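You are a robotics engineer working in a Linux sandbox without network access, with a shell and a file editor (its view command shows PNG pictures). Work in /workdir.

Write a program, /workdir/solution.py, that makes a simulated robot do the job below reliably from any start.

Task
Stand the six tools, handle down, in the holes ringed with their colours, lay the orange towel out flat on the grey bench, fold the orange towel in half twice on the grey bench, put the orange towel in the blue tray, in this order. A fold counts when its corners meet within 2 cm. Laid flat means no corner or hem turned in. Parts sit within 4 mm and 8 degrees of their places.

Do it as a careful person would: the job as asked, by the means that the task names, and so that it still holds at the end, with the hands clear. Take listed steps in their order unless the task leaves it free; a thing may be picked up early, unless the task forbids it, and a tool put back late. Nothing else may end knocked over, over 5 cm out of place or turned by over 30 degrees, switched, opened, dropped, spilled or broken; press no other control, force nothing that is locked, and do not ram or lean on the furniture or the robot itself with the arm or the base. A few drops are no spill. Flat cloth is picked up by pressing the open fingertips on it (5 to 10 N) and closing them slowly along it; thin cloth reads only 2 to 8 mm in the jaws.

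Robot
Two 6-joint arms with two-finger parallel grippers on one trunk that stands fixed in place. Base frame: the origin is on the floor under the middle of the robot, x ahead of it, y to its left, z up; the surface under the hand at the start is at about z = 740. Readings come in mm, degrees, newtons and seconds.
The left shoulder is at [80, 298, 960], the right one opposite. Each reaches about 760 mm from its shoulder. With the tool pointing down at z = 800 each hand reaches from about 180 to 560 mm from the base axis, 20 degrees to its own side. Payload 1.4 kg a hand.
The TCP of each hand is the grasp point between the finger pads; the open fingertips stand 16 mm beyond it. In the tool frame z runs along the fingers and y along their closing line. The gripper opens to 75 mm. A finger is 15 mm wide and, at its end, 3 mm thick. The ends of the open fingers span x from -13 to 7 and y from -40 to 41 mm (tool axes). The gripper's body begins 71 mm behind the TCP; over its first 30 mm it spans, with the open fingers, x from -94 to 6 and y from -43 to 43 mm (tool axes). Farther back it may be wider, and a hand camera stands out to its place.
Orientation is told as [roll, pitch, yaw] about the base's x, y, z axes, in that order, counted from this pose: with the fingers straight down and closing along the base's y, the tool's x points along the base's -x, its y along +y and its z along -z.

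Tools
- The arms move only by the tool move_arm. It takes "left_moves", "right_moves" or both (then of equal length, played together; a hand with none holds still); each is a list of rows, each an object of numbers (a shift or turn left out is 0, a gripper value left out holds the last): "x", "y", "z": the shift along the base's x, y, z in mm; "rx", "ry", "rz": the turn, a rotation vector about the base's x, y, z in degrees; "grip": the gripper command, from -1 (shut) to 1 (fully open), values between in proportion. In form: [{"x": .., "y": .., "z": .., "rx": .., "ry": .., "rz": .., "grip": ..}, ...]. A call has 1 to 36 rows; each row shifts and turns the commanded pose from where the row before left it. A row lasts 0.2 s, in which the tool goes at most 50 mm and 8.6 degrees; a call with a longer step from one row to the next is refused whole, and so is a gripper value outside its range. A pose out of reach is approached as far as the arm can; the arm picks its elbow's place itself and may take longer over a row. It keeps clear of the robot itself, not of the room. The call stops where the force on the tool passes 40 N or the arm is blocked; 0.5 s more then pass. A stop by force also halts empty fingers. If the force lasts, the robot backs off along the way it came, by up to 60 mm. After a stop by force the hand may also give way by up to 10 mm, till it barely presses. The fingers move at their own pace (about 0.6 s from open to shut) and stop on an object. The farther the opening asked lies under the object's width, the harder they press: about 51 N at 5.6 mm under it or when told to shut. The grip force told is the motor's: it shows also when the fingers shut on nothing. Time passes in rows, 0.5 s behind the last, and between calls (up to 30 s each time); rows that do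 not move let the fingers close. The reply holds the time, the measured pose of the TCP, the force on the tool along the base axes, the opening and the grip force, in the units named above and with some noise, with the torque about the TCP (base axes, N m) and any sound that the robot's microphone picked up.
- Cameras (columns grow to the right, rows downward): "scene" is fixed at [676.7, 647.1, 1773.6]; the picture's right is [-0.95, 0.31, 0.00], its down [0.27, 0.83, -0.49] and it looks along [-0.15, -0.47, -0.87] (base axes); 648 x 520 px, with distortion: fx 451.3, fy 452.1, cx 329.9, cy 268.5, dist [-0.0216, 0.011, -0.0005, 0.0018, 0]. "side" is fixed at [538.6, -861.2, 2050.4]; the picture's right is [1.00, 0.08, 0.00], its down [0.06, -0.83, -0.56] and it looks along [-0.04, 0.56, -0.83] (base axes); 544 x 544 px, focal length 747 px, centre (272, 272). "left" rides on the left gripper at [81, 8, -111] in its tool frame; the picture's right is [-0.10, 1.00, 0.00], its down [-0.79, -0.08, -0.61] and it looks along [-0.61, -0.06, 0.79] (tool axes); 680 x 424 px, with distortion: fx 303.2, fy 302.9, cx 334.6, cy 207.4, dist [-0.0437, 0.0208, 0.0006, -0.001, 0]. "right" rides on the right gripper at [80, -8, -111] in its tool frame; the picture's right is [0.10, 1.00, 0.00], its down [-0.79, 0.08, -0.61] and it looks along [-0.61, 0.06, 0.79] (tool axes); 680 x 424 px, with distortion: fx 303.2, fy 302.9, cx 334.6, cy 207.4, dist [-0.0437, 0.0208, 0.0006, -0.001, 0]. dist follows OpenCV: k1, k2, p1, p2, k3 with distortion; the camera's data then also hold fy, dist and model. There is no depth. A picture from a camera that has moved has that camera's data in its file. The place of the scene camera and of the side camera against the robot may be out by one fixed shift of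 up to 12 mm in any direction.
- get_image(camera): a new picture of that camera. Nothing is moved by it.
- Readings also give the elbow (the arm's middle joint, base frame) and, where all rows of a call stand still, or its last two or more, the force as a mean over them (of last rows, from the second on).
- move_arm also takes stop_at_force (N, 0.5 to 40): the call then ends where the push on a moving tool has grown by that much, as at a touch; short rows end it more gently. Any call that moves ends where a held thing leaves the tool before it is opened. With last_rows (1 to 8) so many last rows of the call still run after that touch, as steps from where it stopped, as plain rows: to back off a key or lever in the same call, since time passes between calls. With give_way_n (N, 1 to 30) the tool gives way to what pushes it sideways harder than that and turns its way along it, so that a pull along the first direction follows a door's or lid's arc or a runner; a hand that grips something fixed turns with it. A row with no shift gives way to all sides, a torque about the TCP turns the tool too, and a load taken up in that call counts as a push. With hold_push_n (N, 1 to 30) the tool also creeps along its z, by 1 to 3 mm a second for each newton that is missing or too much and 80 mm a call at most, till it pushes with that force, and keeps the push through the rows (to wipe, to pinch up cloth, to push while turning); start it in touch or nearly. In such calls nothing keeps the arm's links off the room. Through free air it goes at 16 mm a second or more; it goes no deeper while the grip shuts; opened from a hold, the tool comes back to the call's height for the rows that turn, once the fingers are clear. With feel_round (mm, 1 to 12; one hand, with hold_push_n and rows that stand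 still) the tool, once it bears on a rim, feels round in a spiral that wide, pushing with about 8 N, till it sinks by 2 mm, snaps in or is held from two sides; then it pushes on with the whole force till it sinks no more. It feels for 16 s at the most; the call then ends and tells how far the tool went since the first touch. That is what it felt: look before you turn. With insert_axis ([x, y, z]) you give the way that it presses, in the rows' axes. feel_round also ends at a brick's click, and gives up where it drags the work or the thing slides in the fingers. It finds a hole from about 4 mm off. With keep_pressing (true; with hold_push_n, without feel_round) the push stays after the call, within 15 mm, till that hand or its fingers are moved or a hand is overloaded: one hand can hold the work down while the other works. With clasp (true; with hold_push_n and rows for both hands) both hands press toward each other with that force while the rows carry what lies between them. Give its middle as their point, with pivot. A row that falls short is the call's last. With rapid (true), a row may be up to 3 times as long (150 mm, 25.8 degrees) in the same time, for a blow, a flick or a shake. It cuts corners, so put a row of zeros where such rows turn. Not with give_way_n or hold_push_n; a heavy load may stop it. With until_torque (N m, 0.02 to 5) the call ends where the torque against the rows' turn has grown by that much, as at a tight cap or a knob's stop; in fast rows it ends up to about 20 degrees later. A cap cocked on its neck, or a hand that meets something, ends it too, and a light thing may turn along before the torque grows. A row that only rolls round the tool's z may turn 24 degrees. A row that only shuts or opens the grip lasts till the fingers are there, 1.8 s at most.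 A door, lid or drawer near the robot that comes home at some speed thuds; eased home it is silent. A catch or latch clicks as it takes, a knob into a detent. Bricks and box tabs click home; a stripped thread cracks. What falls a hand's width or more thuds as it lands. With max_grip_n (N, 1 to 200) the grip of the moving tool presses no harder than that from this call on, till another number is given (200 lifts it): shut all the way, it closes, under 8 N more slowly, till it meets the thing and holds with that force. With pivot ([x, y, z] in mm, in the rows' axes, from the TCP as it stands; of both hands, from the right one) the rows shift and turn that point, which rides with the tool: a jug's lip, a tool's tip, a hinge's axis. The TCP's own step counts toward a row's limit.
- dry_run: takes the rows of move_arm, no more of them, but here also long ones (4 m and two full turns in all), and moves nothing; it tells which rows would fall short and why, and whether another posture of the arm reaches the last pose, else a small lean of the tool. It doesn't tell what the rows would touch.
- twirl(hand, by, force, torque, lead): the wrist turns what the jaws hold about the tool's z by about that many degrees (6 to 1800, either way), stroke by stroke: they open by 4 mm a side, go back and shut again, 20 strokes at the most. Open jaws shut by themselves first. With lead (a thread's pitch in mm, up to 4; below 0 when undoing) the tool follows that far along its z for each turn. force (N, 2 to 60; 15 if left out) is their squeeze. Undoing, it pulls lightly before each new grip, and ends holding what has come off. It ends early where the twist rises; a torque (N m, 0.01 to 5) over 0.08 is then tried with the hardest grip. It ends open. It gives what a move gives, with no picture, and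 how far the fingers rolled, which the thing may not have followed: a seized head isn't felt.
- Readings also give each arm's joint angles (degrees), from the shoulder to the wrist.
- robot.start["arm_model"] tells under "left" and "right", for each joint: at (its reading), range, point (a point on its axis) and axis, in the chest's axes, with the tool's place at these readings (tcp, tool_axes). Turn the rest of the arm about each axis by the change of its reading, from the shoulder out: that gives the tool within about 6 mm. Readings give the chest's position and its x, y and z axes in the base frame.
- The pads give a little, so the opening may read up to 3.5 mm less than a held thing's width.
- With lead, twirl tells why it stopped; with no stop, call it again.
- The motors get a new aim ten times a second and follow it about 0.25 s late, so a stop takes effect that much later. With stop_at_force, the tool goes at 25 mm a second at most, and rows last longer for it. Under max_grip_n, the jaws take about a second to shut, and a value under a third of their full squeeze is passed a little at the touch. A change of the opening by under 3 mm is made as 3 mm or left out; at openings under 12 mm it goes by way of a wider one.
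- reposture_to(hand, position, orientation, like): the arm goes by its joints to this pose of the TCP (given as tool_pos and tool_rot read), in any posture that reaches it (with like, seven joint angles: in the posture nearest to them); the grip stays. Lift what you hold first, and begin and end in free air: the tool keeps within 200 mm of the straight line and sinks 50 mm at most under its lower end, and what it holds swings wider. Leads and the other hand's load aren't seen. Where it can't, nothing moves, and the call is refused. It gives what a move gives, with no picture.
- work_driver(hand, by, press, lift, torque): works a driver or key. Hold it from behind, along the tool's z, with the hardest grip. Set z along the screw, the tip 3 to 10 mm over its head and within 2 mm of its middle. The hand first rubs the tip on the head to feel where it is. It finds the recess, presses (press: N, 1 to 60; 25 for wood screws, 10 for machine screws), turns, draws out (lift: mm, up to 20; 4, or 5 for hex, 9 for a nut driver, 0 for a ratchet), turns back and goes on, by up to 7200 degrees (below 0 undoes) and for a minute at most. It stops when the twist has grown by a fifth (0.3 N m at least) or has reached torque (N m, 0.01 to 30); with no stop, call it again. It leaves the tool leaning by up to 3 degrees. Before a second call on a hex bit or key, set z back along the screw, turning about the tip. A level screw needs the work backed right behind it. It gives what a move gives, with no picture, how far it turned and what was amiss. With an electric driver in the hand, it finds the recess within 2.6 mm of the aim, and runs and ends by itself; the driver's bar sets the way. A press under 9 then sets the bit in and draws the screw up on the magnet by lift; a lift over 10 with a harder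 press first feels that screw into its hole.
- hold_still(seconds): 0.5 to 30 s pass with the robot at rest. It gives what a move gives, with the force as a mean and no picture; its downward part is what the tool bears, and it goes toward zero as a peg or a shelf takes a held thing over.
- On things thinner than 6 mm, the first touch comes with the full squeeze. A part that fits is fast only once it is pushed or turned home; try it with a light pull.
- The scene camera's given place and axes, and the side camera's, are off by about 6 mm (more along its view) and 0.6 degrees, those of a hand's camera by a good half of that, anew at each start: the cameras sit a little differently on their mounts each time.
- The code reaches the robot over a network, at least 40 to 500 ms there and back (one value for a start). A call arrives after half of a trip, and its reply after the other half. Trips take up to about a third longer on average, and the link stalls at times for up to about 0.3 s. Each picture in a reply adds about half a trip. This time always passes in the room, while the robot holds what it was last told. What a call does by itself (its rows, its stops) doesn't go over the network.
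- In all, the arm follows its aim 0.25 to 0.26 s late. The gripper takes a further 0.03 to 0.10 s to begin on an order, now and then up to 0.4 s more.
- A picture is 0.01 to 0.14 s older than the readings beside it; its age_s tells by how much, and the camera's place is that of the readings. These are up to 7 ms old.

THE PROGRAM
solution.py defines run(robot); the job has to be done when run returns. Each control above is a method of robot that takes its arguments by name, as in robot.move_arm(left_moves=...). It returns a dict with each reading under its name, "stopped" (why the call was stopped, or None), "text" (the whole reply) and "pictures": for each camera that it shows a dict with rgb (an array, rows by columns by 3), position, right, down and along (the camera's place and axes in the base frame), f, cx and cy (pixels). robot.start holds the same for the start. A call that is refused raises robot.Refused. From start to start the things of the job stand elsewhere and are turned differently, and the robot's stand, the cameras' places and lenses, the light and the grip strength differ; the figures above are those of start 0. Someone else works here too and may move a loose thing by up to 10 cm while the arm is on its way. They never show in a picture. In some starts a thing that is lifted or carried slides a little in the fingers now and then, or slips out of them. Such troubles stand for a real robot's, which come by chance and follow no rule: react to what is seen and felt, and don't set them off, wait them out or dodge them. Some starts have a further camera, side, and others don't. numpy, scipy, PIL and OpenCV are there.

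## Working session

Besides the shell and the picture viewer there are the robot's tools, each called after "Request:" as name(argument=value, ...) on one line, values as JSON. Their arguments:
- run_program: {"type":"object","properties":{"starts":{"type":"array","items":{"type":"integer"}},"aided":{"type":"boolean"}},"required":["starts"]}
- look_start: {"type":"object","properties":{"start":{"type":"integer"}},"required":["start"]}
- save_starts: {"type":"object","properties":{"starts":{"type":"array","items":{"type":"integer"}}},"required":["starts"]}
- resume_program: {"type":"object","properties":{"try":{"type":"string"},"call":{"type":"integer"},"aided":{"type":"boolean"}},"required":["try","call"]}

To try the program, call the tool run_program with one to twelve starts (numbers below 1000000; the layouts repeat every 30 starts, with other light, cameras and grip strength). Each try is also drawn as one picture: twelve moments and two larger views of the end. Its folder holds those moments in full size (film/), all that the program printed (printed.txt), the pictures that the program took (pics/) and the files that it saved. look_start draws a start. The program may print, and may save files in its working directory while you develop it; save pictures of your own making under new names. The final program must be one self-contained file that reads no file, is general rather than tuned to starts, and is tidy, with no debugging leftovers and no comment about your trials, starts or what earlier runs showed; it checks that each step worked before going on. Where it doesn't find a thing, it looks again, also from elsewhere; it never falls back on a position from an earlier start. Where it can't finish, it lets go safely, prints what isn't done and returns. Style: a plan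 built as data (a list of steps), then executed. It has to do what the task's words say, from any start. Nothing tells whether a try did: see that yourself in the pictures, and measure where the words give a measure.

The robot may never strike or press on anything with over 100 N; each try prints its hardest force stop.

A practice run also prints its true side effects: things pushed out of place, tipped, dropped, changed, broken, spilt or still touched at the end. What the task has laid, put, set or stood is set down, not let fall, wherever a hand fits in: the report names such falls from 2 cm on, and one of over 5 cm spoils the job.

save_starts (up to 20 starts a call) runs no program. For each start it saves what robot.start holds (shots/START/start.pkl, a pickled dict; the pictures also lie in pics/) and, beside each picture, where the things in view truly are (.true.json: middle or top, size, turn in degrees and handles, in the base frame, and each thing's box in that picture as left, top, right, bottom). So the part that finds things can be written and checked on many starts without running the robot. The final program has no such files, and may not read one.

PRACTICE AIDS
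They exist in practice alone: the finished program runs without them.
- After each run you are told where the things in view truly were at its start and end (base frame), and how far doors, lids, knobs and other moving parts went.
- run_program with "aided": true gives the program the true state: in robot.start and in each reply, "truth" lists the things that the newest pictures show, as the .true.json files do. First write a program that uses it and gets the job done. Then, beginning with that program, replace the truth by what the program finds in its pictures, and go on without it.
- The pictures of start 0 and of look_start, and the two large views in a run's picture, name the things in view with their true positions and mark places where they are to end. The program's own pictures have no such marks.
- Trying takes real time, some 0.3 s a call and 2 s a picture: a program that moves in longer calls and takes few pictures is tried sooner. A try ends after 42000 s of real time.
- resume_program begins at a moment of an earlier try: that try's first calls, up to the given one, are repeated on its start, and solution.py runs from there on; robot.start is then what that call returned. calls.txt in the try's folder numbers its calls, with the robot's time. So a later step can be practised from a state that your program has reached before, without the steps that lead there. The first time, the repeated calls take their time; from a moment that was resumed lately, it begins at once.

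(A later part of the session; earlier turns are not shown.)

Request:
run_program(starts=[347,344], aided=true)

```text
start 347: the program ran to its end; ended at 111 s after 58 calls; force stops 0; side effects: none; picture: runs/090_start347/film.png
truly, at the start (base frame, mm): tool stand middle [497.0, 247.0, 772.0], turned -92.0 degrees; red mop brush middle [212.0, 259.0, 770.0], turned -2.0 degrees; blue ball stylus middle [255.0, 260.0, 770.0], turned -2.0 degrees; yellow sponge stick middle [298.0, 257.0, 770.0], turned -2.0 degrees; green rubber shaper middle [341.0, 259.0, 770.0], turned -2.0 degrees; purple liner brush middle [384.0, 254.0, 770.0], turned -2.0 degrees; black hole punch middle [427.0, 252.0, 770.0], turned -2.0 degrees; orange towel middle [459.0, -77.0, 762.0], its own corners [[385.0, -31.0, 743.0], [453.0, -139.0, 745.0], [578.0, -175.0, 747.0], [444.0, -16.0, 764.0]], 30% lying open; grey bench top [480.0, -85.0, 740.0], turned -90.0 degrees; blue tray top [383.0, -399.0, 744.0], turned -102.0 degrees; tool board middle [361.0, 252.0, 754.0], turned -92.0 degrees; blue tray middle [383.0, -399.0, 755.0], turned -102.0 degrees
truly, at the end (base frame, mm): tool stand middle [497.0, 247.0, 772.0], turned -92.0 degrees; red mop brush middle [212.0, 259.0, 770.0], turned -2.0 degrees; blue ball stylus middle [255.0, 260.0, 770.0], turned -2.0 degrees; yellow sponge stick middle [298.0, 257.0, 770.0], turned -2.0 degrees; green rubber shaper middle [498.0, 298.0, 834.0], turned 15.0 degrees; purple liner brush middle [384.0, 254.0, 770.0], turned -2.0 degrees; black hole punch middle [427.0, 252.0, 770.0], turned -2.0 degrees; orange towel middle [459.0, -77.0, 762.0], its own corners [[385.0, -31.0, 743.0], [453.0, -139.0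, 745.0], [578.0, -175.0, 747.0], [444.0, -16.0, 764.0]], 30% lying open; grey bench top [480.0, -85.0, 740.0], turned -90.0 degrees; blue tray top [383.0, -399.0, 744.0], turned -102.0 degrees; blue tray middle [383.0, -399.0, 755.0], turned -102.0 degrees; tool board middle [361.0, 252.0, 754.0], turned -92.0 degrees
  104 s  Done: stand the green tool in its hole.
All done.

start 344: the program ran to its end; ended at 118 s after 59 calls; force stops 0; side effects: none; picture: runs/090_start344/film.png
truly, at the start (base frame, mm): tool stand middle [541.0, 279.0, 772.0], turned -89.0 degrees; red mop brush middle [255.0, 274.0, 770.0], turned 1.0 degrees; blue ball stylus middle [298.0, 277.0, 770.0], turned 1.0 degrees; yellow sponge stick middle [341.0, 277.0, 770.0], turned 1.0 degrees; green rubber shaper middle [384.0, 282.0, 770.0], turned 1.0 degrees; purple liner brush middle [427.0, 279.0, 770.0], turned 1.0 degrees; black hole punch middle [470.0, 280.0, 770.0], turned 1.0 degrees; orange towel middle [409.0, -77.0, 762.0], its own corners [[335.0, -31.0, 743.0], [403.0, -139.0, 745.0], [528.0, -175.0, 747.0], [394.0, -16.0, 764.0]], 30% lying open; grey bench top [430.0, -85.0, 740.0], turned -90.0 degrees; blue tray top [301.0, -385.0, 744.0], turned -100.0 degrees; tool board middle [405.0, 276.0, 754.0], turned -89.0 degrees; blue tray middle [301.0, -385.0, 755.0], turned -100.0 degrees
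truly, at the end (base frame, mm): tool stand middle [541.0, 279.0, 772.0], turned -89.0 degrees; red mop brush middle [255.0, 274.0, 770.0], turned 1.0 degrees; blue ball stylus middle [298.0, 277.0, 770.0], turned 1.0 degrees; yellow sponge stick middle [341.0, 277.0, 770.0], turned 1.0 degrees; green rubber shaper middle [540.0, 329.0, 833.0], turned 15.0 degrees; purple liner brush middle [427.0, 279.0, 770.0], turned 1.0 degrees; black hole punch middle [470.0, 280.0, 770.0], turned 1.0 degrees; orange towel middle [409.0, -77.0, 762.0], its own corners [[335.0, -31.0, 743.0], [403.0, -139.0, 745.0], [528.0, -175.0, 747.0], [394.0, -16.0, 764.0]], 30% lying open; grey bench top [430.0, -85.0, 740.0], turned -90.0 degrees; blue tray top [301.0, -385.0, 744.0], turned -100.0 degrees; blue tray middle [301.0, -385.0, 755.0], turned -100.0 degrees; tool board middle [405.0, 276.0, 754.0], turned -89.0 degrees
  110 s  Done: stand the green tool in its hole.
All done.
```

```bash
uptime
```

```text
 14:30:58 up 40 min,  0 users,  load average: 0.06, 0.42, 0.43
```

```bash
cd /workdir; python3 dev/final.py; cmp solution.py /tmp/sol.py && cp solution.py dev/final_091.py; mkdir -p dev/src_091; cp -r dev/src/. dev/src_091/; tail -22 solution.py
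```

```text
unused top ['run']
unused methods []
unused attrs set()
2825 lines; longest 150 ; over 150: 0 ; over 160: 0
        if worked:
            k, missed = k + 1, 0
        elif views:
            if scene.rig.spent > 1:
                break
            missed += 1
            while plan[k - 1].check and not (missed < 4 and attempt(scene, 'check the towel', plan[k - 1].check, views)):
                k -= 1
    return plan[k:]


def run(robot):
    scene = Scene(robot)
    if attempt(scene, 'find the tools', survey):
        undone = [step.name for step in execute(scene, build_plan(scene))]
        if undone and scene.tray:
            attempt(scene, 'put the tray back', return_tray)
        undone = undone or ['make the corners %s meet' % where for where, gap in scene.gaps.items() if gap > CORNERS_MEET]
    else:
        undone = ['the whole job']
    attempt(scene, 'take the hands clear', clear_hands)
    print('Not done: %s.' % '; '.join(undone) if undone else 'All done.')
```

Request:
run_program(starts=[377,374,20,21,22,23,24,25,26,27,28,29])

```text
start 377: the program ran to its end; ended at 4610 s after 2131 calls; force stops 3, the hardest at 40 N; side effects: none; picture: runs/091_start377/film.png
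truly, at the start (base frame, mm): tool stand middle [497.0, 247.0, 772.0], turned -92.0 degrees; red mop brush middle [212.0, 259.0, 770.0], turned -2.0 degrees; blue ball stylus middle [255.0, 260.0, 770.0], turned -2.0 degrees; yellow sponge stick middle [298.0, 257.0, 770.0], turned -2.0 degrees; green rubber shaper middle [341.0, 259.0, 770.0], turned -2.0 degrees; purple liner brush middle [384.0, 254.0, 770.0], turned -2.0 degrees; black hole punch middle [427.0, 252.0, 770.0], turned -2.0 degrees; orange towel middle [459.0, -77.0, 762.0], its own corners [[385.0, -31.0, 743.0], [453.0, -139.0, 745.0], [578.0, -175.0, 747.0], [444.0, -16.0, 764.0]], 30% lying open; grey bench top [480.0, -85.0, 740.0], turned -90.0 degrees; blue tray top [383.0, -399.0, 744.0], turned -102.0 degrees; tool board middle [361.0, 252.0, 754.0], turned -92.0 degrees
truly, at the end (base frame, mm): tool stand middle [537.0, 229.0, 771.0], turned -24.0 degrees; red mop brush middle [564.0, 225.0, 835.0], turned 81.0 degrees; blue ball stylus middle [473.0, 265.0, 843.0], turned 81.0 degrees; yellow sponge stick middle [596.0, 210.0, 830.0], turned 81.0 degrees; green rubber shaper middle [503.0, 252.0, 837.0], turned 81.0 degrees; purple liner brush middle [535.0, 238.0, 837.0], turned 82.0 degrees; black hole punch middle [627.0, 196.0, 827.0], turned 81.0 degrees; orange towel middle [392.0, -435.0, 756.0], its own corners [[291.0, -490.0, 747.0], [282.0, -474.0, 773.0], [286.0, -497.0, 756.0], [299.0, -503.0, 755.0]], 27% lying open; grey bench top [480.0, -85.0, 740.0], turned -90.0 degrees; blue tray top [391.0, -415.0, 744.0], turned -100.0 degrees; blue tray middle [391.0, -415.0, 755.0], turned -100.0 degrees; tool board middle [360.0, 252.0, 754.0], turned -92.0 degrees
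ew.
 1829 s  Not yet done: fold the towel in half again.
 2560 s  Not yet done: lay the towel flat.
 2635 s  Done: lay the towel flat.
 2686 s  The corners on the left of the first fold are 31 mm apart.
 2686 s  Not yet done: fold the towel in half.
 2859 s  Done: lay the towel flat.
 2913 s  The corners on the left of the first fold are 9 mm apart.
 2925 s  The corners on the right of the first fold are 20 mm apart.
 2964 s  The corners on the right of the first fold are 81 mm apart.
 2964 s  Not yet done: fold the towel in half.
 3515 s  Taking the towel up again: the right hand cannot get at the towel.
 3750 s  Done: lay the towel flat.
 3801 s  The corners on the left of the first fold are 3 mm apart.
 3813 s  The corners on the right of the first fold are 8 mm apart.
 3813 s  Done: fold the towel in half.
 3816 s  The upper corner lies 10 mm back and -4 mm ahead.
 3843 s  The upper corner lies 10 mm back and -1 mm ahead.
 3895 s  The corners on the right of the first fold cannot be made out.
 3895 s  Could not allow for the thickness of the second fold: its corner does not lie smooth.
 3901 s  Not yet done: allow for the thickness of the second fold.
 3908 s  The corners on the left of the first fold are 3 mm apart.
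 3920 s  The corners on the right of the first fold are 21 mm apart.
 3923 s  The upper corner lies 7 mm back and -18 mm ahead.
 3975 s  The upper corner lies 9 mm back and -42 mm ahead.
 4028 s  The upper corner lies 17 mm back and 36 mm ahead.
 4081 s  The corners on the right of the first fold cannot be made out.
 4081 s  Could not allow for the thickness of the second fold: its corner does not lie smooth.
 4087 s  Not yet done: allow for the thickness of the second fold.
 4249 s  Done: lay the towel flat.
 4304 s  The corners on the left of the first fold are 26 mm apart.
 4317 s  The corners on the right of the first fold are 18 mm apart.
 4317 s  Done: fold the towel in half.
 4319 s  The upper corner lies 20 mm back and 2 mm ahead.
 4325 s  Done: allow for the thickness of the second fold.
 4360 s  Done: turn the towel lengthwise.
 4416 s  The corners of the second fold are 34 mm apart.
 4416 s  Done: fold the towel in half again.
 4477 s  The corners in the tray are 37 mm apart.
 4477 s  Done: put the towel in the tray.
 4482 s  Done: put the tray back.
 4607 s  Done: see that all tools stand.
Not done: make the corners on the left of the first fold meet; make the corners of the second fold meet; make the corners in the tray meet.

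start 374: the program ran to its end; ended at 1001 s after 499 calls; force stops 0; side effects: none; picture: runs/091_start374/film.png
truly, at the start (base frame, mm): tool stand middle [541.0, 279.0, 772.0], turned -89.0 degrees; red mop brush middle [255.0, 274.0, 770.0], turned 1.0 degrees; blue ball stylus middle [298.0, 277.0, 770.0], turned 1.0 degrees; yellow sponge stick middle [341.0, 277.0, 770.0], turned 1.0 degrees; green rubber shaper middle [384.0, 282.0, 770.0], turned 1.0 degrees; purple liner brush middle [427.0, 279.0, 770.0], turned 1.0 degrees; black hole punch middle [470.0, 280.0, 770.0], turned 1.0 degrees; orange towel middle [409.0, -77.0, 762.0], its own corners [[335.0, -31.0, 743.0], [403.0, -139.0, 745.0], [528.0, -175.0, 747.0], [394.0, -16.0, 764.0]], 30% lying open; grey bench top [430.0, -85.0, 740.0], turned -90.0 degrees; blue tray top [301.0, -385.0, 744.0], turned -100.0 degrees; tool board middle [405.0, 276.0, 754.0], turned -89.0 degrees; blue tray middle [301.0, -385.0, 755.0], turned -100.0 degrees
truly, at the end (base frame, mm): tool stand middle [541.0, 279.0, 772.0], turned -89.0 degrees; red mop brush middle [540.0, 262.0, 838.0], turned 16.0 degrees; blue ball stylus middle [538.0, 364.0, 836.0], turned 17.0 degrees; yellow sponge stick middle [542.0, 228.0, 837.0], turned 16.0 degrees; green rubber shaper middle [538.0, 331.0, 833.0], turned 17.0 degrees; purple liner brush middle [539.0, 296.0, 837.0], turned 16.0 degrees; black hole punch middle [542.0, 194.0, 837.0], turned 26.0 degrees; orange towel middle [303.0, -400.0, 756.0], its own corners [[208.0, -467.0, 752.0], [202.0, -468.0, 763.0], [197.0, -458.0, 764.0], [211.0, -457.0, 747.0]], 27% lying open; grey bench top [430.0, -85.0, 740.0], turned -90.0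 degrees; blue tray top [297.0, -390.0, 744.0], turned -99.0 degrees; blue tray middle [297.0, -390.0, 755.0], turned -99.0 degrees; tool board middle [405.0, 276.0, 754.0], turned -89.0 degrees
  116 s  Done: stand the green tool in its hole.
  160 s  Done: stand the purple tool in its hole.
  222 s  Done: stand the black tool in its hole.
  265 s  Done: stand the yellow tool in its hole.
  316 s  Done: stand the blue tool in its hole.
  358 s  Done: stand the red tool in its hole.
  589 s  Done: lay the towel flat.
  641 s  The corners on the left of the first fold are -0 mm apart.
  649 s  The corners on the right of the first fold are 13 mm apart.
  649 s  Done: fold the towel in half.
  652 s  The upper corner lies 15 mm back and 2 mm ahead.
  696 s  The upper corner lies 16 mm back and -2 mm ahead.
  722 s  The upper corner lies 19 mm back and 2 mm ahead.
  728 s  Done: allow for the thickness of the second fold.
  763 s  Done: turn the towel lengthwise.
  821 s  The corners of the second fold are 17 mm apart.
  852 s  The corners of the second fold are 18 mm apart.
  885 s  The corners of the second fold are 16 mm apart.
  885 s  Done: fold the towel in half again.
  954 s  The corners in the tray are 15 mm apart.
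  954 s  Done: put the towel in the tray.
  986 s  Done: put the tray back.
  993 s  Done: see that all tools stand.
All done.

start 20: the program ran to its end; ended at 411 s after 209 calls; force stops 0; side effects: none; picture: runs/091_start20/film.png
truly, at the start (base frame, mm): tool stand middle [556.0, 291.0, 772.0], turned -73.0 degrees; red mop brush middle [281.0, 212.0, 770.0], turned 16.0 degrees; blue ball stylus middle [322.0, 226.0, 770.0], turned 17.0 degrees; yellow sponge stick middle [364.0, 238.0, 770.0], turned 17.0 degrees; green rubber shaper middle [404.0, 253.0, 770.0], turned 17.0 degrees; purple liner brush middle [446.0, 262.0, 770.0], turned 17.0 degrees; black hole punch middle [487.0, 274.0, 770.0], turned 17.0 degrees; orange towel middle [509.0, -27.0, 762.0], its own corners [[435.0, 19.0, 743.0], [503.0, -89.0, 745.0], [628.0, -125.0, 747.0], [494.0, 34.0, 764.0]], 30% lying open; grey bench top [530.0, -35.0, 740.0], turned -90.0 degrees; blue tray top [408.0, -318.0, 744.0], turned -94.0 degrees; tool board middle [425.0, 253.0, 754.0], turned -73.0 degrees; blue tray middle [408.0, -318.0, 755.0], turned -94.0 degrees
truly, at the end (base frame, mm): tool stand middle [555.0, 291.0, 772.0], turned -73.0 degrees; red mop brush middle [281.0, 212.0, 770.0], turned 17.0 degrees; blue ball stylus middle [322.0, 226.0, 770.0], turned 17.0 degrees; yellow sponge stick middle [363.0, 238.0, 770.0], turned 17.0 degrees; green rubber shaper middle [453.0, 312.0, 770.0], turned -157.0 degrees; purple liner brush middle [446.0, 262.0, 770.0], turned 17.0 degrees; black hole punch middle [488.0, 274.0, 770.0], turned 14.0 degrees; orange towel middle [509.0, -27.0, 762.0], its own corners [[435.0, 19.0, 743.0], [503.0, -89.0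, 745.0], [628.0, -125.0, 747.0], [494.0, 34.0, 764.0]], 30% lying open; grey bench top [530.0, -35.0, 740.0], turned -90.0 degrees; blue tray top [408.0, -318.0, 744.0], turned -94.0 degrees; blue tray middle [408.0, -318.0, 755.0], turned -94.0 degrees; tool board middle [425.0, 253.0, 754.0], turned -73.0 degrees
   88 s  Looking anew for the green tool: the stand has moved.
  110 s  Looking anew for the green tool: the stand has moved.
  131 s  Looking anew for the green tool: the stand has moved.
  210 s  Looking anew for the green tool: the stand has moved.
  286 s  Looking anew for the green tool: the stand has moved.
  363 s  Looking anew for the green tool: the stand has moved.
  404 s  Could not stand the green tool in its hole: the stand has moved.
  404 s  Not yet done: stand the green tool in its hole.
Not done: stand the green tool in its hole; stand the purple tool in its hole; stand the black tool in its hole; stand the yellow tool in its hole; stand the blue tool in its hole; stand the red tool in its hole; lay the towel flat; fold the towel in half; allow for the thickness of the second fold; turn the towel lengthwise; fold the towel in half again; put the towel in the tray; put the tray back; see that all tools stand.

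start 21: the program ran to its end; ended at 2472 s after 1124 calls; force stops 0; side effects: none; picture: runs/091_start21/film.png
truly, at the start (base frame, mm): tool stand middle [556.0, 218.0, 772.0], turned -103.0 degrees; red mop brush middle [278.0, 283.0, 770.0], turned -13.0 degrees; blue ball stylus middle [320.0, 276.0, 770.0], turned -13.0 degrees; yellow sponge stick middle [362.0, 265.0, 770.0], turned -13.0 degrees; green rubber shaper middle [405.0, 259.0, 770.0], turned -13.0 degrees; purple liner brush middle [446.0, 246.0, 770.0], turned -13.0 degrees; black hole punch middle [488.0, 236.0, 770.0], turned -13.0 degrees; orange towel middle [459.0, -27.0, 762.0], its own corners [[385.0, 19.0, 743.0], [453.0, -89.0, 745.0], [578.0, -125.0, 747.0], [444.0, 34.0, 764.0]], 30% lying open; grey bench top [480.0, -35.0, 740.0], turned -90.0 degrees; blue tray top [462.0, -332.0, 744.0], turned -93.0 degrees; tool board middle [423.0, 248.0, 754.0], turned -103.0 degrees; blue tray middle [462.0, -332.0, 755.0], turned -93.0 degrees
truly, at the end (base frame, mm): tool stand middle [556.0, 218.0, 772.0], turned -103.0 degrees; red mop brush middle [556.0, 199.0, 838.0], turned 2.0 degrees; blue ball stylus middle [574.0, 300.0, 836.0], turned 2.0 degrees; yellow sponge stick middle [549.0, 168.0, 837.0], turned 2.0 degrees; green rubber shaper middle [567.0, 267.0, 833.0], turned 3.0 degrees; purple liner brush middle [559.0, 234.0, 837.0], turned 1.0 degrees; black hole punch middle [541.0, 138.0, 838.0], turned -5.0 degrees; orange towel middle [466.0, -337.0, 756.0], its own corners [[363.0, -398.0, 753.0], [360.0, -403.0, 762.0], [361.0, -386.0, 769.0], [363.0, -394.0, 747.0]], 27% lying open; grey bench top [480.0, -35.0, 740.0], turned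 -90.0 degrees; blue tray top [460.0, -335.0, 744.0], turned -94.0 degrees; tool board middle [423.0, 248.0, 754.0], turned -103.0 degrees; blue tray middle [460.0, -335.0, 755.0], turned -94.0 degrees
  108 s  Done: stand the green tool in its hole.
  162 s  Done: stand the purple tool in its hole.
  214 s  Done: stand the black tool in its hole.
  272 s  Done: stand the yellow tool in its hole.
  328 s  Done: stand the blue tool in its hole.
  388 s  Done: stand the red tool in its hole.
  672 s  Done: lay the towel flat.
  728 s  The corners on the left of the first fold are 4 mm apart.
  739 s  The corners on the right of the first fold are 15 mm apart.
  739 s  Done: fold the towel in half.
  742 s  The upper corner lies 13 mm back and 6 mm ahead.
  768 s  The upper corner lies 15 mm back and 5 mm ahead.
  795 s  The upper corner lies 17 mm back and 4 mm ahead.
  822 s  The upper corner lies 19 mm back and 4 mm ahead.
  828 s  Done: allow for the thickness of the second fold.
  864 s  Done: turn the towel lengthwise.
  922 s  The corners of the second fold are 18 mm apart.
  922 s  Not yet done: fold the towel in half again.
 1024 s  Taking the towel up again: the right hand cannot get at the towel.
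 1382 s  Taking the towel up again: the left hand cannot get at the towel.
 1575 s  Taking the towel up again: the right hand cannot get at the towel.
 1858 s  Taking the towel up again: the towel is not in the right hand.
 2155 s  Done: lay the towel flat.
 2207 s  The corners on the left of the first fold are 4 mm apart.
 2219 s  The corners on the right of the first fold are 13 mm apart.
 2219 s  Done: fold the towel in half.
 2222 s  The upper corner lies 15 mm back and 4 mm ahead.
 2246 s  The upper corner lies 19 mm back and 3 mm ahead.
 2252 s  Done: allow for the thickness of the second fold.
 2286 s  Not yet done: turn the towel lengthwise.
 2310 s  Done: turn the towel lengthwise.
 2368 s  The corners of the second fold are 17 mm apart.
 2368 s  Done: fold the towel in half again.
 2431 s  The corners in the tray are 14 mm apart.
 2431 s  Done: put the towel in the tray.
 2459 s  Done: put the tray back.
 2465 s  Done: see that all tools stand.
All done.

start 22: the program ran to its end; ended at 2090 s after 1004 calls; force stops 0; side effects: none; picture: runs/091_start22/film.png
truly, at the start (base frame, mm): tool stand middle [623.0, 202.0, 772.0], turned -106.0 degrees; red mop brush middle [349.0, 282.0, 770.0], turned -16.0 degrees; blue ball stylus middle [391.0, 272.0, 770.0], turned -16.0 degrees; yellow sponge stick middle [432.0, 259.0, 770.0], turned -16.0 degrees; green rubber shaper middle [474.0, 251.0, 770.0], turned -16.0 degrees; purple liner brush middle [515.0, 236.0, 770.0], turned -16.0 degrees; black hole punch middle [556.0, 224.0, 770.0], turned -16.0 degrees; orange towel middle [509.0, -27.0, 762.0], its own corners [[435.0, 19.0, 743.0], [503.0, -89.0, 745.0], [628.0, -125.0, 747.0], [494.0, 34.0, 764.0]], 30% lying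 open; grey bench top [530.0, -35.0, 740.0], turned -90.0 degrees; blue tray top [432.0, -338.0, 744.0], turned -97.0 degrees; tool board middle [492.0, 239.0, 754.0], turned -106.0 degrees; blue tray middle [432.0, -338.0, 755.0], turned -97.0 degrees
truly, at the end (base frame, mm): tool stand middle [622.0, 202.0, 772.0], turned -106.0 degrees; red mop brush middle [617.0, 185.0, 838.0], turned -3.0 degrees; blue ball stylus middle [646.0, 284.0, 836.0], turned -4.0 degrees; yellow sponge stick middle [607.0, 150.0, 837.0], turned -1.0 degrees; green rubber shaper middle [636.0, 251.0, 833.0], turned -1.0 degrees; purple liner brush middle [627.0, 219.0, 837.0], turned -1.0 degrees; black hole punch middle [600.0, 120.0, 837.0], turned -2.0 degrees; orange towel middle [452.0, -345.0, 755.0], its own corners [[342.0, -399.0, 748.0], [347.0, -411.0, 768.0], [348.0, -393.0, 768.0], [354.0, -399.0, 747.0]], 27% lying open; grey bench top [530.0, -35.0, 740.0], turned -90.0 degrees; blue tray top [436.0, -340.0, 744.0], turned -96.0 degrees; blue tray middle [436.0, -340.0, 755.0], turned -96.0 degrees; tool board middle [491.0, 239.0, 754.0], turned -106.0 degrees
  114 s  Done: stand the green tool in its hole.
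  160 s  Done: stand the purple tool in its hole.
  231 s  Done: stand the black tool in its hole.
  293 s  Done: stand the yellow tool in its hole.
  348 s  Done: stand the blue tool in its hole.
  398 s  Done: stand the red tool in its hole.
  699 s  Done: lay the towel flat.
  756 s  The corners on the left of the first fold are 4 mm apart.
  764 s  The corners on the right of the first fold are 12 mm apart.
  764 s  Done: fold the towel in half.
  767 s  The upper corner lies 15 mm back and 2 mm ahead.
  794 s  The upper corner lies 16 mm back and -1 mm ahead.
  820 s  The upper corner lies 20 mm back and -0 mm ahead.
  827 s  Done: allow for the thickness of the second fold.
  864 s  Done: turn the towel lengthwise.
  925 s  The corners of the second fold are 21 mm apart.
  925 s  Not yet done: fold the towel in half again.
 1043 s  Taking the towel up again: the right hand cannot get at the towel.
 1296 s  Done: lay the towel flat.
 1350 s  The corners on the left of the first fold are 13 mm apart.
 1358 s  The corners on the right of the first fold are 19 mm apart.
 1382 s  The corners on the right of the first fold are 26 mm apart.
 1406 s  The corners on the right of the first fold are 20 mm apart.
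 1406 s  Not yet done: fold the towel in half.
 1773 s  Done: lay the towel flat.
 1824 s  The corners on the left of the first fold are 4 mm apart.
 1832 s  The corners on the right of the first fold are 13 mm apart.
 1832 s  Done: fold the towel in half.
 1835 s  The upper corner lies 12 mm back and 7 mm ahead.
 1867 s  The upper corner lies 12 mm back and 6 mm ahead.
 1890 s  The upper corner lies 19 mm back and 6 mm ahead.
 1896 s  Done: allow for the thickness of the second fold.
 1930 s  Done: turn the towel lengthwise.
 1987 s  The corners of the second fold are 16 mm apart.
 1987 s  Done: fold the towel in half again.
 2048 s  The corners in the tray are 16 mm apart.
 2048 s  Done: put the towel in the tray.
 2076 s  Done: put the tray back.
 2082 s  Done: see that all tools stand.
All done.

start 23: the program ran to its end; ended at 4226 s after 1935 calls; force stops 0; side effects: none; picture: runs/091_start23/film.png
truly, at the start (base frame, mm): tool stand middle [508.0, 271.0, 772.0], turned -87.0 degrees; red mop brush middle [223.0, 260.0, 770.0], turned 3.0 degrees; blue ball stylus middle [266.0, 264.0, 770.0], turned 3.0 degrees; yellow sponge stick middle [309.0, 265.0, 770.0], turned 3.0 degrees; green rubber shaper middle [352.0, 270.0, 770.0], turned 3.0 degrees; purple liner brush middle [395.0, 269.0, 770.0], turned 3.0 degrees; black hole punch middle [438.0, 270.0, 770.0], turned 3.0 degrees; orange towel middle [458.0, 23.0, 762.0], its own corners [[385.0, 69.0, 743.0], [453.0, -39.0, 745.0], [578.0, -74.0, 747.0], [441.0, 82.0, 762.0]], 29% lying open; grey bench top [480.0, 15.0, 740.0], turned -90.0 degrees; blue tray top [355.0, -258.0, 744.0], turned -98.0 degrees; tool board middle [373.0, 265.0, 754.0], turned -87.0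 degrees; blue tray middle [355.0, -258.0, 755.0], turned -98.0 degrees
truly, at the end (base frame, mm): tool stand middle [509.0, 271.0, 772.0], turned -87.0 degrees; red mop brush middle [510.0, 254.0, 838.0], turned 19.0 degrees; blue ball stylus middle [504.0, 356.0, 836.0], turned 16.0 degrees; yellow sponge stick middle [516.0, 224.0, 837.0], turned 18.0 degrees; green rubber shaper middle [506.0, 322.0, 833.0], turned 18.0 degrees; purple liner brush middle [509.0, 287.0, 837.0], turned 15.0 degrees; black hole punch middle [518.0, 190.0, 838.0], turned -9.0 degrees; orange towel middle [365.0, -263.0, 757.0], its own corners [[261.0, -319.0, 760.0], [266.0, -324.0, 758.0], [264.0, -320.0, 747.0], [264.0, -309.0, 765.0]], 27% lying open; grey bench top [480.0, 15.0, 740.0], turned -90.0 degrees; blue tray top [356.0, -261.0, 744.0], turned -95.0 degrees; blue tray middle [356.0, -261.0, 755.0], turned -95.0 degrees; tool board middle [372.0, 265.0, 754.0], turned -87.0 degrees
pper corner lies 23 mm back and 11 mm ahead.
  705 s  The upper corner lies 15 mm back and 0 mm ahead.
  731 s  The upper corner lies 18 mm back and 9 mm ahead.
  737 s  Done: allow for the thickness of the second fold.
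  771 s  Done: turn the towel lengthwise.
  827 s  The corners of the second fold cannot be made out.
  827 s  Not yet done: fold the towel in half again.
  971 s  Taking the towel up again: the towel is not in the left hand.
 1218 s  Taking the towel up again: the towel does not hang out.
 1309 s  Taking the towel up again: the towel is not in the left hand.
 1616 s  Not yet done: lay the towel flat.
 1645 s  Done: lay the towel flat.
 1694 s  The corners on the left of the first fold are 19 mm apart.
 1694 s  Not yet done: fold the towel in half.
 1877 s  Done: lay the towel flat.
 1927 s  The corners on the left of the first fold are 2 mm apart.
 1938 s  The corners on the right of the first fold cannot be made out.
 1938 s  Not yet done: fold the towel in half.
 1984 s  Taking the towel up again: the towel is not in the left hand.
 2393 s  Done: lay the towel flat.
 2445 s  The corners on the left of the first fold are 3 mm apart.
 2456 s  The corners on the right of the first fold are 32 mm apart.
 2456 s  Not yet done: fold the towel in half.
 2512 s  Taking the towel up again: the towel is not in the left hand.
 3092 s  Done: lay the towel flat.
 3139 s  The corners on the left of the first fold are 27 mm apart.
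 3139 s  Not yet done: fold the towel in half.
 3288 s  Done: lay the towel flat.
 3340 s  The corners on the left of the first fold are 21 mm apart.
 3340 s  Not yet done: fold the towel in half.
 3649 s  Taking the towel up again: the towel does not hang out.
 3972 s  Done: lay the towel flat.
 4023 s  The corners on the left of the first fold are 23 mm apart.
 4031 s  The corners on the right of the first fold are 19 mm apart.
 4031 s  Done: fold the towel in half.
 4034 s  The upper corner lies 21 mm back and 3 mm ahead.
 4039 s  Done: allow for the thickness of the second fold.
 4074 s  Done: turn the towel lengthwise.
 4126 s  The corners of the second fold are 21 mm apart.
 4126 s  Done: fold the towel in half again.
 4185 s  The corners in the tray are 24 mm apart.
 4185 s  Done: put the towel in the tray.
 4213 s  Done: put the tray back.
 4218 s  Done: see that all tools stand.
Not done: make the corners on the left of the first fold meet; make the corners of the second fold meet; make the corners in the tray meet.

start 24: the program ran to its end; ended at 4745 s after 2033 calls; force stops 0; side effects: none; picture: runs/091_start24/film.png
truly, at the start (base frame, mm): tool stand middle [552.0, 307.0, 772.0], turned -74.0 degrees; red mop brush middle [277.0, 231.0, 770.0], turned 16.0 degrees; blue ball stylus middle [318.0, 245.0, 770.0], turned 16.0 degrees; yellow sponge stick middle [360.0, 255.0, 770.0], turned 16.0 degrees; green rubber shaper middle [400.0, 270.0, 770.0], turned 16.0 degrees; purple liner brush middle [442.0, 279.0, 770.0], turned 16.0 degrees; black hole punch middle [484.0, 290.0, 770.0], turned 16.0 degrees; orange towel middle [459.0, -27.0, 762.0], its own corners [[385.0, 19.0, 743.0], [453.0, -89.0, 745.0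], [578.0, -125.0, 747.0], [444.0, 34.0, 764.0]], 30% lying open; grey bench top [480.0, -35.0, 740.0], turned -90.0 degrees; blue tray top [495.0, -320.0, 744.0], turned -93.0 degrees; tool board middle [422.0, 270.0, 754.0], turned -74.0 degrees; blue tray middle [495.0, -320.0, 755.0], turned -93.0 degrees
truly, at the end (base frame, mm): tool stand middle [552.0, 307.0, 772.0], turned -74.0 degrees; red mop brush middle [556.0, 290.0, 838.0], turned 30.0 degrees; blue ball stylus middle [528.0, 389.0, 836.0], turned 29.0 degrees; yellow sponge stick middle [565.0, 258.0, 837.0], turned 27.0 degrees; green rubber shaper middle [537.0, 355.0, 833.0], turned 29.0 degrees; purple liner brush middle [547.0, 323.0, 837.0], turned 29.0 degrees; black hole punch middle [575.0, 224.0, 837.0], turned 29.0 degrees; orange towel middle [521.0, -346.0, 758.0], its own corners [[432.0, -399.0, 767.0], [453.0, -431.0, 747.0], [438.0, -429.0, 747.0], [433.0, -424.0, 752.0]], 26% lying open; grey bench top [480.0, -35.0, 740.0], turned -90.0 degrees; blue tray top [497.0, -338.0, 744.0], turned -94.0 degrees; tool board middle [421.0, 270.0, 754.0], turned -74.0 degrees; blue tray middle [497.0, -338.0, 755.0], turned -94.0 degrees
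n: the towel is not in the right hand.
 1896 s  Taking the towel up again: the towel is not in the right hand.
 2322 s  Done: lay the towel flat.
 2380 s  The corners on the left of the first fold are 10 mm apart.
 2388 s  The corners on the right of the first fold are 17 mm apart.
 2388 s  Done: fold the towel in half.
 2391 s  The upper corner lies 14 mm back and -12 mm ahead.
 2419 s  The upper corner lies 22 mm back and -19 mm ahead.
 2445 s  The upper corner lies 33 mm back and 11 mm ahead.
 2470 s  The corners on the right of the first fold cannot be made out.
 2470 s  Could not allow for the thickness of the second fold: its corner does not lie smooth.
 2476 s  Not yet done: allow for the thickness of the second fold.
 2588 s  Taking the towel up again: the towel is not in the left hand.
 2774 s  Taking the towel up again: the right hand cannot get at the towel.
 3485 s  Not yet done: lay the towel flat.
 3497 s  Done: lay the towel flat.
 3557 s  The corners on the left of the first fold are 6 mm apart.
 3566 s  The corners on the right of the first fold are 12 mm apart.
 3566 s  Done: fold the towel in half.
 3569 s  The upper corner lies 11 mm back and -9 mm ahead.
 3593 s  The upper corner lies 11 mm back and -9 mm ahead.
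 3631 s  The upper corner lies 33 mm back and 14 mm ahead.
 3655 s  The upper corner lies 33 mm back and 15 mm ahead.
 3662 s  Done: allow for the thickness of the second fold.
 3698 s  Done: turn the towel lengthwise.
 3739 s  The right arm keeps its command: it found no way there; nothing moved.
 3748 s  Not yet done: fold the towel in half again.
 4338 s  Done: lay the towel flat.
 4397 s  The corners on the left of the first fold are 2 mm apart.
 4405 s  The corners on the right of the first fold are 3 mm apart.
 4405 s  Done: fold the towel in half.
 4408 s  The upper corner lies 7 mm back and 0 mm ahead.
 4439 s  The upper corner lies 10 mm back and 3 mm ahead.
 4469 s  The upper corner lies 9 mm back and 0 mm ahead.
 4499 s  The upper corner lies 9 mm back and 3 mm ahead.
 4506 s  Done: allow for the thickness of the second fold.
 4543 s  Done: turn the towel lengthwise.
 4605 s  The corners of the second fold are 32 mm apart.
 4605 s  Done: fold the towel in half again.
 4673 s  The corners in the tray are 30 mm apart.
 4673 s  Done: put the towel in the tray.
 4730 s  Done: put the tray back.
 4737 s  Done: see that all tools stand.
Not done: make the corners of the second fold meet; make the corners in the tray meet.

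start 25: the program ran to its end; ended at 1104 s after 522 calls; force stops 0; side effects: none; picture: runs/091_start25/film.png
truly, at the start (base frame, mm): tool stand middle [590.0, 202.0, 772.0], turned -104.0 degrees; red mop brush middle [314.0, 273.0, 770.0], turned -14.0 degrees; blue ball stylus middle [356.0, 265.0, 770.0], turned -14.0 degrees; yellow sponge stick middle [398.0, 253.0, 770.0], turned -14.0 degrees; green rubber shaper middle [440.0, 246.0, 770.0], turned -14.0 degrees; purple liner brush middle [481.0, 233.0, 770.0], turned -14.0 degrees; black hole punch middle [523.0, 222.0, 770.0], turned -14.0 degrees; orange towel middle [459.0, -27.0, 762.0], its own corners [[385.0, 19.0, 743.0], [453.0, -89.0, 745.0], [578.0, -125.0, 747.0], [444.0, 34.0, 764.0]], 30% lying open; grey bench top [480.0, -35.0, 740.0], turned -90.0 degrees; blue tray top [425.0, -351.0, 744.0], turned -79.0 degrees; tool board middle [458.0, 235.0, 754.0], turned -104.0 degrees; blue tray middle [425.0, -351.0, 755.0], turned -79.0 degrees
truly, at the end (base frame, mm): tool stand middle [590.0, 203.0, 772.0], turned -104.0 degrees; red mop brush middle [586.0, 187.0, 838.0], turned 1.0 degrees; blue ball stylus middle [610.0, 286.0, 836.0], turned 1.0 degrees; yellow sponge stick middle [578.0, 154.0, 837.0], turned 1.0 degrees; green rubber shaper middle [602.0, 252.0, 833.0], turned 1.0 degrees; purple liner brush middle [593.0, 220.0, 837.0], turned 1.0 degrees; black hole punch middle [569.0, 121.0, 837.0], turned 1.0 degrees; orange towel middle [426.0, -360.0, 756.0], its own corners [[347.0, -449.0, 750.0], [349.0, -447.0, 770.0], [341.0, -442.0, 770.0], [341.0, -442.0, 747.0]], 27% lying open; grey bench top [480.0, -35.0, 740.0], turned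 -90.0 degrees; blue tray top [429.0, -359.0, 744.0], turned -79.0 degrees; blue tray middle [429.0, -359.0, 755.0], turned -79.0 degrees; tool board middle [458.0, 235.0, 754.0], turned -104.0 degrees
  116 s  Done: stand the green tool in its hole.
  171 s  Done: stand the purple tool in its hole.
  242 s  Done: stand the black tool in its hole.
  288 s  Done: stand the yellow tool in its hole.
  339 s  Done: stand the blue tool in its hole.
  396 s  Done: stand the red tool in its hole.
  704 s  Done: lay the towel flat.
  765 s  The corners on the left of the first fold are 1 mm apart.
  773 s  The corners on the right of the first fold are 12 mm apart.
  773 s  Done: fold the towel in half.
  777 s  The upper corner lies 5 mm back and -12 mm ahead.
  803 s  The upper corner lies 36 mm back and 4 mm ahead.
  826 s  The upper corner lies 14 mm back and -5 mm ahead.
  850 s  The upper corner lies 30 mm back and -2 mm ahead.
  857 s  Done: allow for the thickness of the second fold.
  895 s  Done: turn the towel lengthwise.
  958 s  The corners of the second fold are 18 mm apart.
  993 s  The corners of the second fold are 13 mm apart.
  993 s  Done: fold the towel in half again.
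 1058 s  The corners in the tray are 12 mm apart.
 1058 s  Done: put the towel in the tray.
 1088 s  Done: put the tray back.
 1095 s  Done: see that all tools stand.
All done.

start 26: the program ran to its end; ended at 4178 s after 1797 calls; force stops 0; side effects: none; picture: runs/091_start26/film.png
truly, at the start (base frame, mm): tool stand middle [546.0, 282.0, 772.0], turned -81.0 degrees; red mop brush middle [264.0, 238.0, 770.0], turned 9.0 degrees; blue ball stylus middle [306.0, 247.0, 770.0], turned 9.0 degrees; yellow sponge stick middle [349.0, 253.0, 770.0], turned 9.0 degrees; green rubber shaper middle [391.0, 263.0, 770.0], turned 9.0 degrees; purple liner brush middle [434.0, 266.0, 770.0], turned 9.0 degrees; black hole punch middle [476.0, 273.0, 770.0], turned 9.0 degrees; orange towel middle [509.0, -27.0, 762.0], its own corners [[435.0, 19.0, 743.0], [503.0, -89.0, 745.0], [628.0, -125.0, 747.0], [494.0, 34.0, 764.0]], 30% lying open; grey bench top [530.0, -35.0, 740.0], turned -90.0 degrees; blue tray top [565.0, -379.0, 744.0], turned -88.0 degrees; tool board middle [412.0, 260.0, 754.0], turned -81.0 degrees
truly, at the end (base frame, mm): tool stand middle [545.0, 282.0, 772.0], turned -81.0 degrees; red mop brush middle [547.0, 265.0, 838.0], turned 23.0 degrees; blue ball stylus middle [531.0, 365.0, 836.0], turned 23.0 degrees; yellow sponge stick middle [557.0, 236.0, 837.0], turned 24.0 degrees; green rubber shaper middle [536.0, 333.0, 833.0], turned 24.0 degrees; purple liner brush middle [542.0, 298.0, 837.0], turned 23.0 degrees; black hole punch middle [562.0, 202.0, 838.0], turned 13.0 degrees; orange towel middle [583.0, -391.0, 759.0], its own corners [[510.0, -436.0, 747.0], [478.0, -455.0, 778.0], [476.0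, -462.0, 751.0], [485.0, -437.0, 759.0]], 26% lying open; grey bench top [530.0, -35.0, 740.0], turned -90.0 degrees; blue tray top [565.0, -391.0, 744.0], turned -90.0 degrees; tool board middle [411.0, 260.0, 754.0], turned -81.0 degrees; blue tray middle [565.0, -391.0, 755.0], turned -90.0 degrees
el in half.
 2120 s  The upper corner lies 15 mm back and -5 mm ahead.
 2148 s  The upper corner lies 25 mm back and -2 mm ahead.
 2154 s  Done: allow for the thickness of the second fold.
 2190 s  Done: turn the towel lengthwise.
 2255 s  The corners of the second fold are 25 mm apart.
 2287 s  The corners of the second fold are 25 mm apart.
 2287 s  Not yet done: fold the towel in half again.
 2497 s  Taking the towel up again: the left hand cannot get at the towel.
 2618 s  Taking the towel up again: the left hand cannot get at the towel.
 2865 s  Done: lay the towel flat.
 2923 s  The corners on the left of the first fold are 2 mm apart.
 2932 s  The corners on the right of the first fold are 9 mm apart.
 2932 s  Done: fold the towel in half.
 2935 s  The upper corner lies 12 mm back and 1 mm ahead.
 2964 s  The upper corner lies 19 mm back and -1 mm ahead.
 2970 s  Done: allow for the thickness of the second fold.
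 3008 s  Not yet done: turn the towel lengthwise.
 3037 s  Done: turn the towel lengthwise.
 3096 s  The corners of the second fold are 31 mm apart.
 3096 s  Not yet done: fold the towel in half again.
 3410 s  Done: lay the towel flat.
 3467 s  The corners on the left of the first fold are 2 mm apart.
 3475 s  The corners on the right of the first fold are 12 mm apart.
 3475 s  Done: fold the towel in half.
 3479 s  The upper corner lies 15 mm back and 4 mm ahead.
 3505 s  The upper corner lies 20 mm back and -1 mm ahead.
 3512 s  Done: allow for the thickness of the second fold.
 3549 s  Not yet done: turn the towel lengthwise.
 3759 s  Done: lay the towel flat.
 3818 s  The corners on the left of the first fold are 1 mm apart.
 3827 s  The corners on the right of the first fold are 17 mm apart.
 3827 s  Done: fold the towel in half.
 3830 s  The upper corner lies 16 mm back and 2 mm ahead.
 3859 s  The upper corner lies 17 mm back and 3 mm ahead.
 3889 s  The upper corner lies 15 mm back and 4 mm ahead.
 3916 s  The upper corner lies 16 mm back and 5 mm ahead.
 3922 s  Done: allow for the thickness of the second fold.
 3962 s  Not yet done: turn the towel lengthwise.
 3993 s  Done: turn the towel lengthwise.
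 4053 s  The corners of the second fold are 35 mm apart.
 4088 s  The corners of the second fold are 10 mm apart.
 4088 s  Done: fold the towel in half again.
 4157 s  The corners in the tray are 10 mm apart.
 4157 s  Done: put the towel in the tray.
 4162 s  Done: put the tray back.
 4170 s  Done: see that all tools stand.
All done.

start 27: the program ran to its end; ended at 5366 s after 2520 calls; force stops 0; side effects: none; picture: runs/091_start27/film.png
truly, at the start (base frame, mm): tool stand middle [584.0, 338.0, 772.0], turned -98.0 degrees; red mop brush middle [302.0, 377.0, 770.0], turned -8.0 degrees; blue ball stylus middle [344.0, 374.0, 770.0], turned -8.0 degrees; yellow sponge stick middle [387.0, 367.0, 770.0], turned -8.0 degrees; green rubber shaper middle [430.0, 365.0, 770.0], turned -8.0 degrees; purple liner brush middle [472.0, 356.0, 770.0], turned -8.0 degrees; black hole punch middle [515.0, 349.0, 770.0], turned -8.0 degrees; orange towel middle [459.0, 23.0, 762.0], its own corners [[385.0, 69.0, 743.0], [453.0, -39.0, 745.0], [578.0, -75.0, 747.0], [444.0, 84.0, 764.0]], 30% lying open; grey bench top [480.0, 15.0, 740.0], turned -90.0 degrees; blue tray top [514.0, -265.0, 744.0], turned -101.0 degrees; tool board middle [450.0, 356.0, 754.0], turned -98.0 degrees
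truly, at the end (base frame, mm): tool stand middle [583.0, 338.0, 772.0], turned -98.0 degrees; red mop brush middle [581.0, 321.0, 838.0], turned 5.0 degrees; blue ball stylus middle [594.0, 422.0, 836.0], turned 10.0 degrees; yellow sponge stick middle [575.0, 287.0, 837.0], turned 7.0 degrees; green rubber shaper middle [589.0, 388.0, 833.0], turned 7.0 degrees; purple liner brush middle [585.0, 355.0, 837.0], turned 10.0 degrees; black hole punch middle [576.0, 257.0, 838.0], turned 7.0 degrees; orange towel middle [422.0, 47.0, 753.0], its own corners [[482.0, -58.0, 760.0], [494.0, -48.0, 756.0], [482.0, -58.0, 743.0], [473.0, -51.0, 773.0]], 28% lying open; grey bench top [480.0, 15.0, 740.0], turned -90.0 degrees; blue tray top [514.0, -279.0, 744.0], turned -92.0 degrees; tool board middle [448.0, 356.0, 754.0], turned -98.0 degrees; blue tray middle [514.0, -279.0, 755.0], turned -92.0 degrees
s  Not yet done: put the towel in the tray.
 1923 s  Done: lay the towel flat.
 1976 s  The corners on the left of the first fold are 23 mm apart.
 1976 s  Not yet done: fold the towel in half.
 2157 s  Done: lay the towel flat.
 2209 s  The corners on the left of the first fold are 17 mm apart.
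 2217 s  The corners on the right of the first fold are 25 mm apart.
 2244 s  The corners on the right of the first fold are 13 mm apart.
 2244 s  Done: fold the towel in half.
 2247 s  The upper corner lies 16 mm back and -0 mm ahead.
 2272 s  The upper corner lies 21 mm back and 2 mm ahead.
 2278 s  Done: allow for the thickness of the second fold.
 2315 s  Done: turn the towel lengthwise.
 2359 s  Not yet done: fold the towel in half again.
 2605 s  Not yet done: lay the towel flat.
 2660 s  Done: lay the towel flat.
 2712 s  The corners on the left of the first fold are 17 mm apart.
 2720 s  The corners on the right of the first fold are 16 mm apart.
 2720 s  Done: fold the towel in half.
 2723 s  The upper corner lies 19 mm back and 2 mm ahead.
 2749 s  The upper corner lies 23 mm back and 0 mm ahead.
 2755 s  Done: allow for the thickness of the second fold.
 2788 s  Not yet done: turn the towel lengthwise.
 3205 s  Done: lay the towel flat.
 3259 s  The corners on the left of the first fold are 31 mm apart.
 3259 s  Not yet done: fold the towel in half.
 3435 s  Done: lay the towel flat.
 3489 s  The corners on the left of the first fold are 20 mm apart.
 3489 s  Not yet done: fold the towel in half.
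 4161 s  Done: lay the towel flat.
 4213 s  The corners on the left of the first fold are 18 mm apart.
 4221 s  The corners on the right of the first fold are 18 mm apart.
 4221 s  Done: fold the towel in half.
 4224 s  The upper corner lies 21 mm back and -1 mm ahead.
 4230 s  Done: allow for the thickness of the second fold.
 4266 s  Done: turn the towel lengthwise.
 4308 s  Not yet done: fold the towel in half again.
 5203 s  Done: lay the towel flat.
 5256 s  The corners on the left of the first fold are 27 mm apart.
 5264 s  The corners on the right of the first fold cannot be made out.
 5264 s  Done: fold the towel in half.
 5266 s  The corners on the right of the first fold cannot be made out.
 5272 s  Done: allow for the thickness of the second fold.
 5310 s  Done: turn the towel lengthwise.
 5354 s  Not yet done: fold the towel in half again.
Not done: fold the towel in half again; put the towel in the tray; put the tray back; see that all tools stand.

start 28: the program ran to its end; ended at 1176 s after 544 calls; force stops 0; side effects: none; picture: runs/091_start28/film.png
truly, at the start (base frame, mm): tool stand middle [549.0, 300.0, 772.0], turned -73.0 degrees; red mop brush middle [275.0, 219.0, 770.0], turned 17.0 degrees; blue ball stylus middle [316.0, 234.0, 770.0], turned 17.0 degrees; yellow sponge stick middle [357.0, 245.0, 770.0], turned 17.0 degrees; green rubber shaper middle [397.0, 261.0, 770.0], turned 17.0 degrees; purple liner brush middle [440.0, 270.0, 770.0], turned 17.0 degrees; black hole punch middle [481.0, 282.0, 770.0], turned 17.0 degrees; orange towel middle [509.0, -27.0, 762.0], its own corners [[435.0, 19.0, 743.0], [503.0, -89.0, 745.0], [628.0, -125.0, 747.0], [494.0, 34.0, 764.0]], 30% lying open; grey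 bench top [530.0, -35.0, 740.0], turned -90.0 degrees; blue tray top [524.0, -340.0, 744.0], turned -75.0 degrees; tool board middle [419.0, 261.0, 754.0], turned -73.0 degrees
truly, at the end (base frame, mm): tool stand middle [547.0, 300.0, 772.0], turned -73.0 degrees; red mop brush middle [551.0, 283.0, 838.0], turned 32.0 degrees; blue ball stylus middle [523.0, 381.0, 836.0], turned 32.0 degrees; yellow sponge stick middle [561.0, 250.0, 837.0], turned 32.0 degrees; green rubber shaper middle [532.0, 349.0, 833.0], turned 30.0 degrees; purple liner brush middle [542.0, 316.0, 837.0], turned 32.0 degrees; black hole punch middle [572.0, 218.0, 837.0], turned 31.0 degrees; orange towel middle [540.0, -339.0, 756.0], its own corners [[466.0, -433.0, 752.0], [465.0, -437.0, 763.0], [459.0, -425.0, 766.0], [465.0, -427.0, 747.0]], 27% lying open; grey bench top [530.0, -35.0, 740.0], turned -90.0 degrees; blue tray top [523.0, -343.0, 744.0], turned -76.0 degrees; tool board middle [417.0, 260.0, 754.0], turned -73.0 degrees; blue tray middle [523.0, -343.0, 755.0], turned -76.0 degrees
  128 s  Done: stand the green tool in its hole.
  179 s  Done: stand the purple tool in its hole.
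  243 s  Done: stand the black tool in its hole.
  287 s  Done: stand the yellow tool in its hole.
  336 s  Done: stand the blue tool in its hole.
  395 s  Done: stand the red tool in its hole.
  828 s  Done: lay the towel flat.
  887 s  The corners on the left of the first fold are 3 mm apart.
  895 s  The corners on the right of the first fold are 9 mm apart.
  895 s  Done: fold the towel in half.
  899 s  The upper corner lies 12 mm back and -1 mm ahead.
  928 s  The upper corner lies 20 mm back and -1 mm ahead.
  935 s  Done: allow for the thickness of the second fold.
  974 s  Done: turn the towel lengthwise.
 1035 s  The corners of the second fold are 17 mm apart.
 1065 s  The corners of the second fold are 15 mm apart.
 1065 s  Done: fold the towel in half again.
 1130 s  The corners in the tray are 15 mm apart.
 1130 s  Done: put the towel in the tray.
 1160 s  Done: put the tray back.
 1168 s  Done: see that all tools stand.
All done.

start 29: the program ran to its end; ended at 5502 s after 2485 calls; force stops 0; side effects: none; picture: runs/091_start29/film.png
truly, at the start (base frame, mm): tool stand middle [547.0, 186.0, 772.0], turned -109.0 degrees; red mop brush middle [277.0, 279.0, 770.0], turned -19.0 degrees; blue ball stylus middle [318.0, 267.0, 770.0], turned -19.0 degrees; yellow sponge stick middle [359.0, 252.0, 770.0], turned -19.0 degrees; green rubber shaper middle [401.0, 242.0, 770.0], turned -19.0 degrees; purple liner brush middle [440.0, 225.0, 770.0], turned -19.0 degrees; black hole punch middle [481.0, 211.0, 770.0], turned -19.0 degrees; orange towel middle [506.0, -29.0, 763.0], its own corners [[436.0, 20.0, 743.0], [503.0, -89.0, 745.0], [630.0, -122.0, 747.0], [479.0, 21.0, 775.0]], 27% lying open; grey bench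 top [530.0, -35.0, 740.0], turned -90.0 degrees; blue tray top [513.0, -321.0, 744.0], turned -81.0 degrees; tool board middle [418.0, 229.0, 754.0], turned -109.0 degrees; blue tray middle [513.0, -321.0, 755.0], turned -81.0 degrees
truly, at the end (base frame, mm): tool stand middle [547.0, 186.0, 772.0], turned -109.0 degrees; red mop brush middle [541.0, 169.0, 838.0], turned -4.0 degrees; blue ball stylus middle [573.0, 267.0, 836.0], turned -3.0 degrees; yellow sponge stick middle [534.0, 135.0, 837.0], turned -4.0 degrees; green rubber shaper middle [562.0, 234.0, 833.0], turned -3.0 degrees; purple liner brush middle [552.0, 202.0, 837.0], turned -3.0 degrees; black hole punch middle [525.0, 107.0, 838.0], turned -4.0 degrees; orange towel middle [495.0, -68.0, 746.0], its own corners [[564.0, -190.0, 749.0], [538.0, 63.0, 754.0], [314.0, 71.0, 743.0], [322.0, -222.0, 743.0]], 71% lying open; grey bench top [530.0, -35.0, 740.0], turned -90.0 degrees; blue tray top [515.0, -323.0, 744.0], turned -82.0 degrees; tool board middle [418.0, 229.0, 754.0], turned -109.0 degrees; blue tray middle [515.0, -323.0, 755.0], turned -82.0 degrees
  112 s  Done: stand the green tool in its hole.
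  161 s  Done: stand the purple tool in its hole.
  210 s  Done: stand the black tool in its hole.
  274 s  Done: stand the yellow tool in its hole.
  320 s  Done: stand the blue tool in its hole.
  373 s  Done: stand the red tool in its hole.
 1416 s  Taking the towel up again: the towel is not in the left hand.
 1609 s  Taking the towel up again: the right hand cannot get at the towel.
 5457 s  Could not lay the towel flat: it does not come to lie flat.
 5465 s  Not yet done: lay the towel flat.
Not done: lay the towel flat; fold the towel in half; allow for the thickness of the second fold; turn the towel lengthwise; fold the towel in half again; put the towel in the tray; put the tray back; see that all tools stand.
```

```bash
uptime
```

```text
 23:05:06 up  9:15,  0 users,  load average: 0.03, 0.07, 0.06
```

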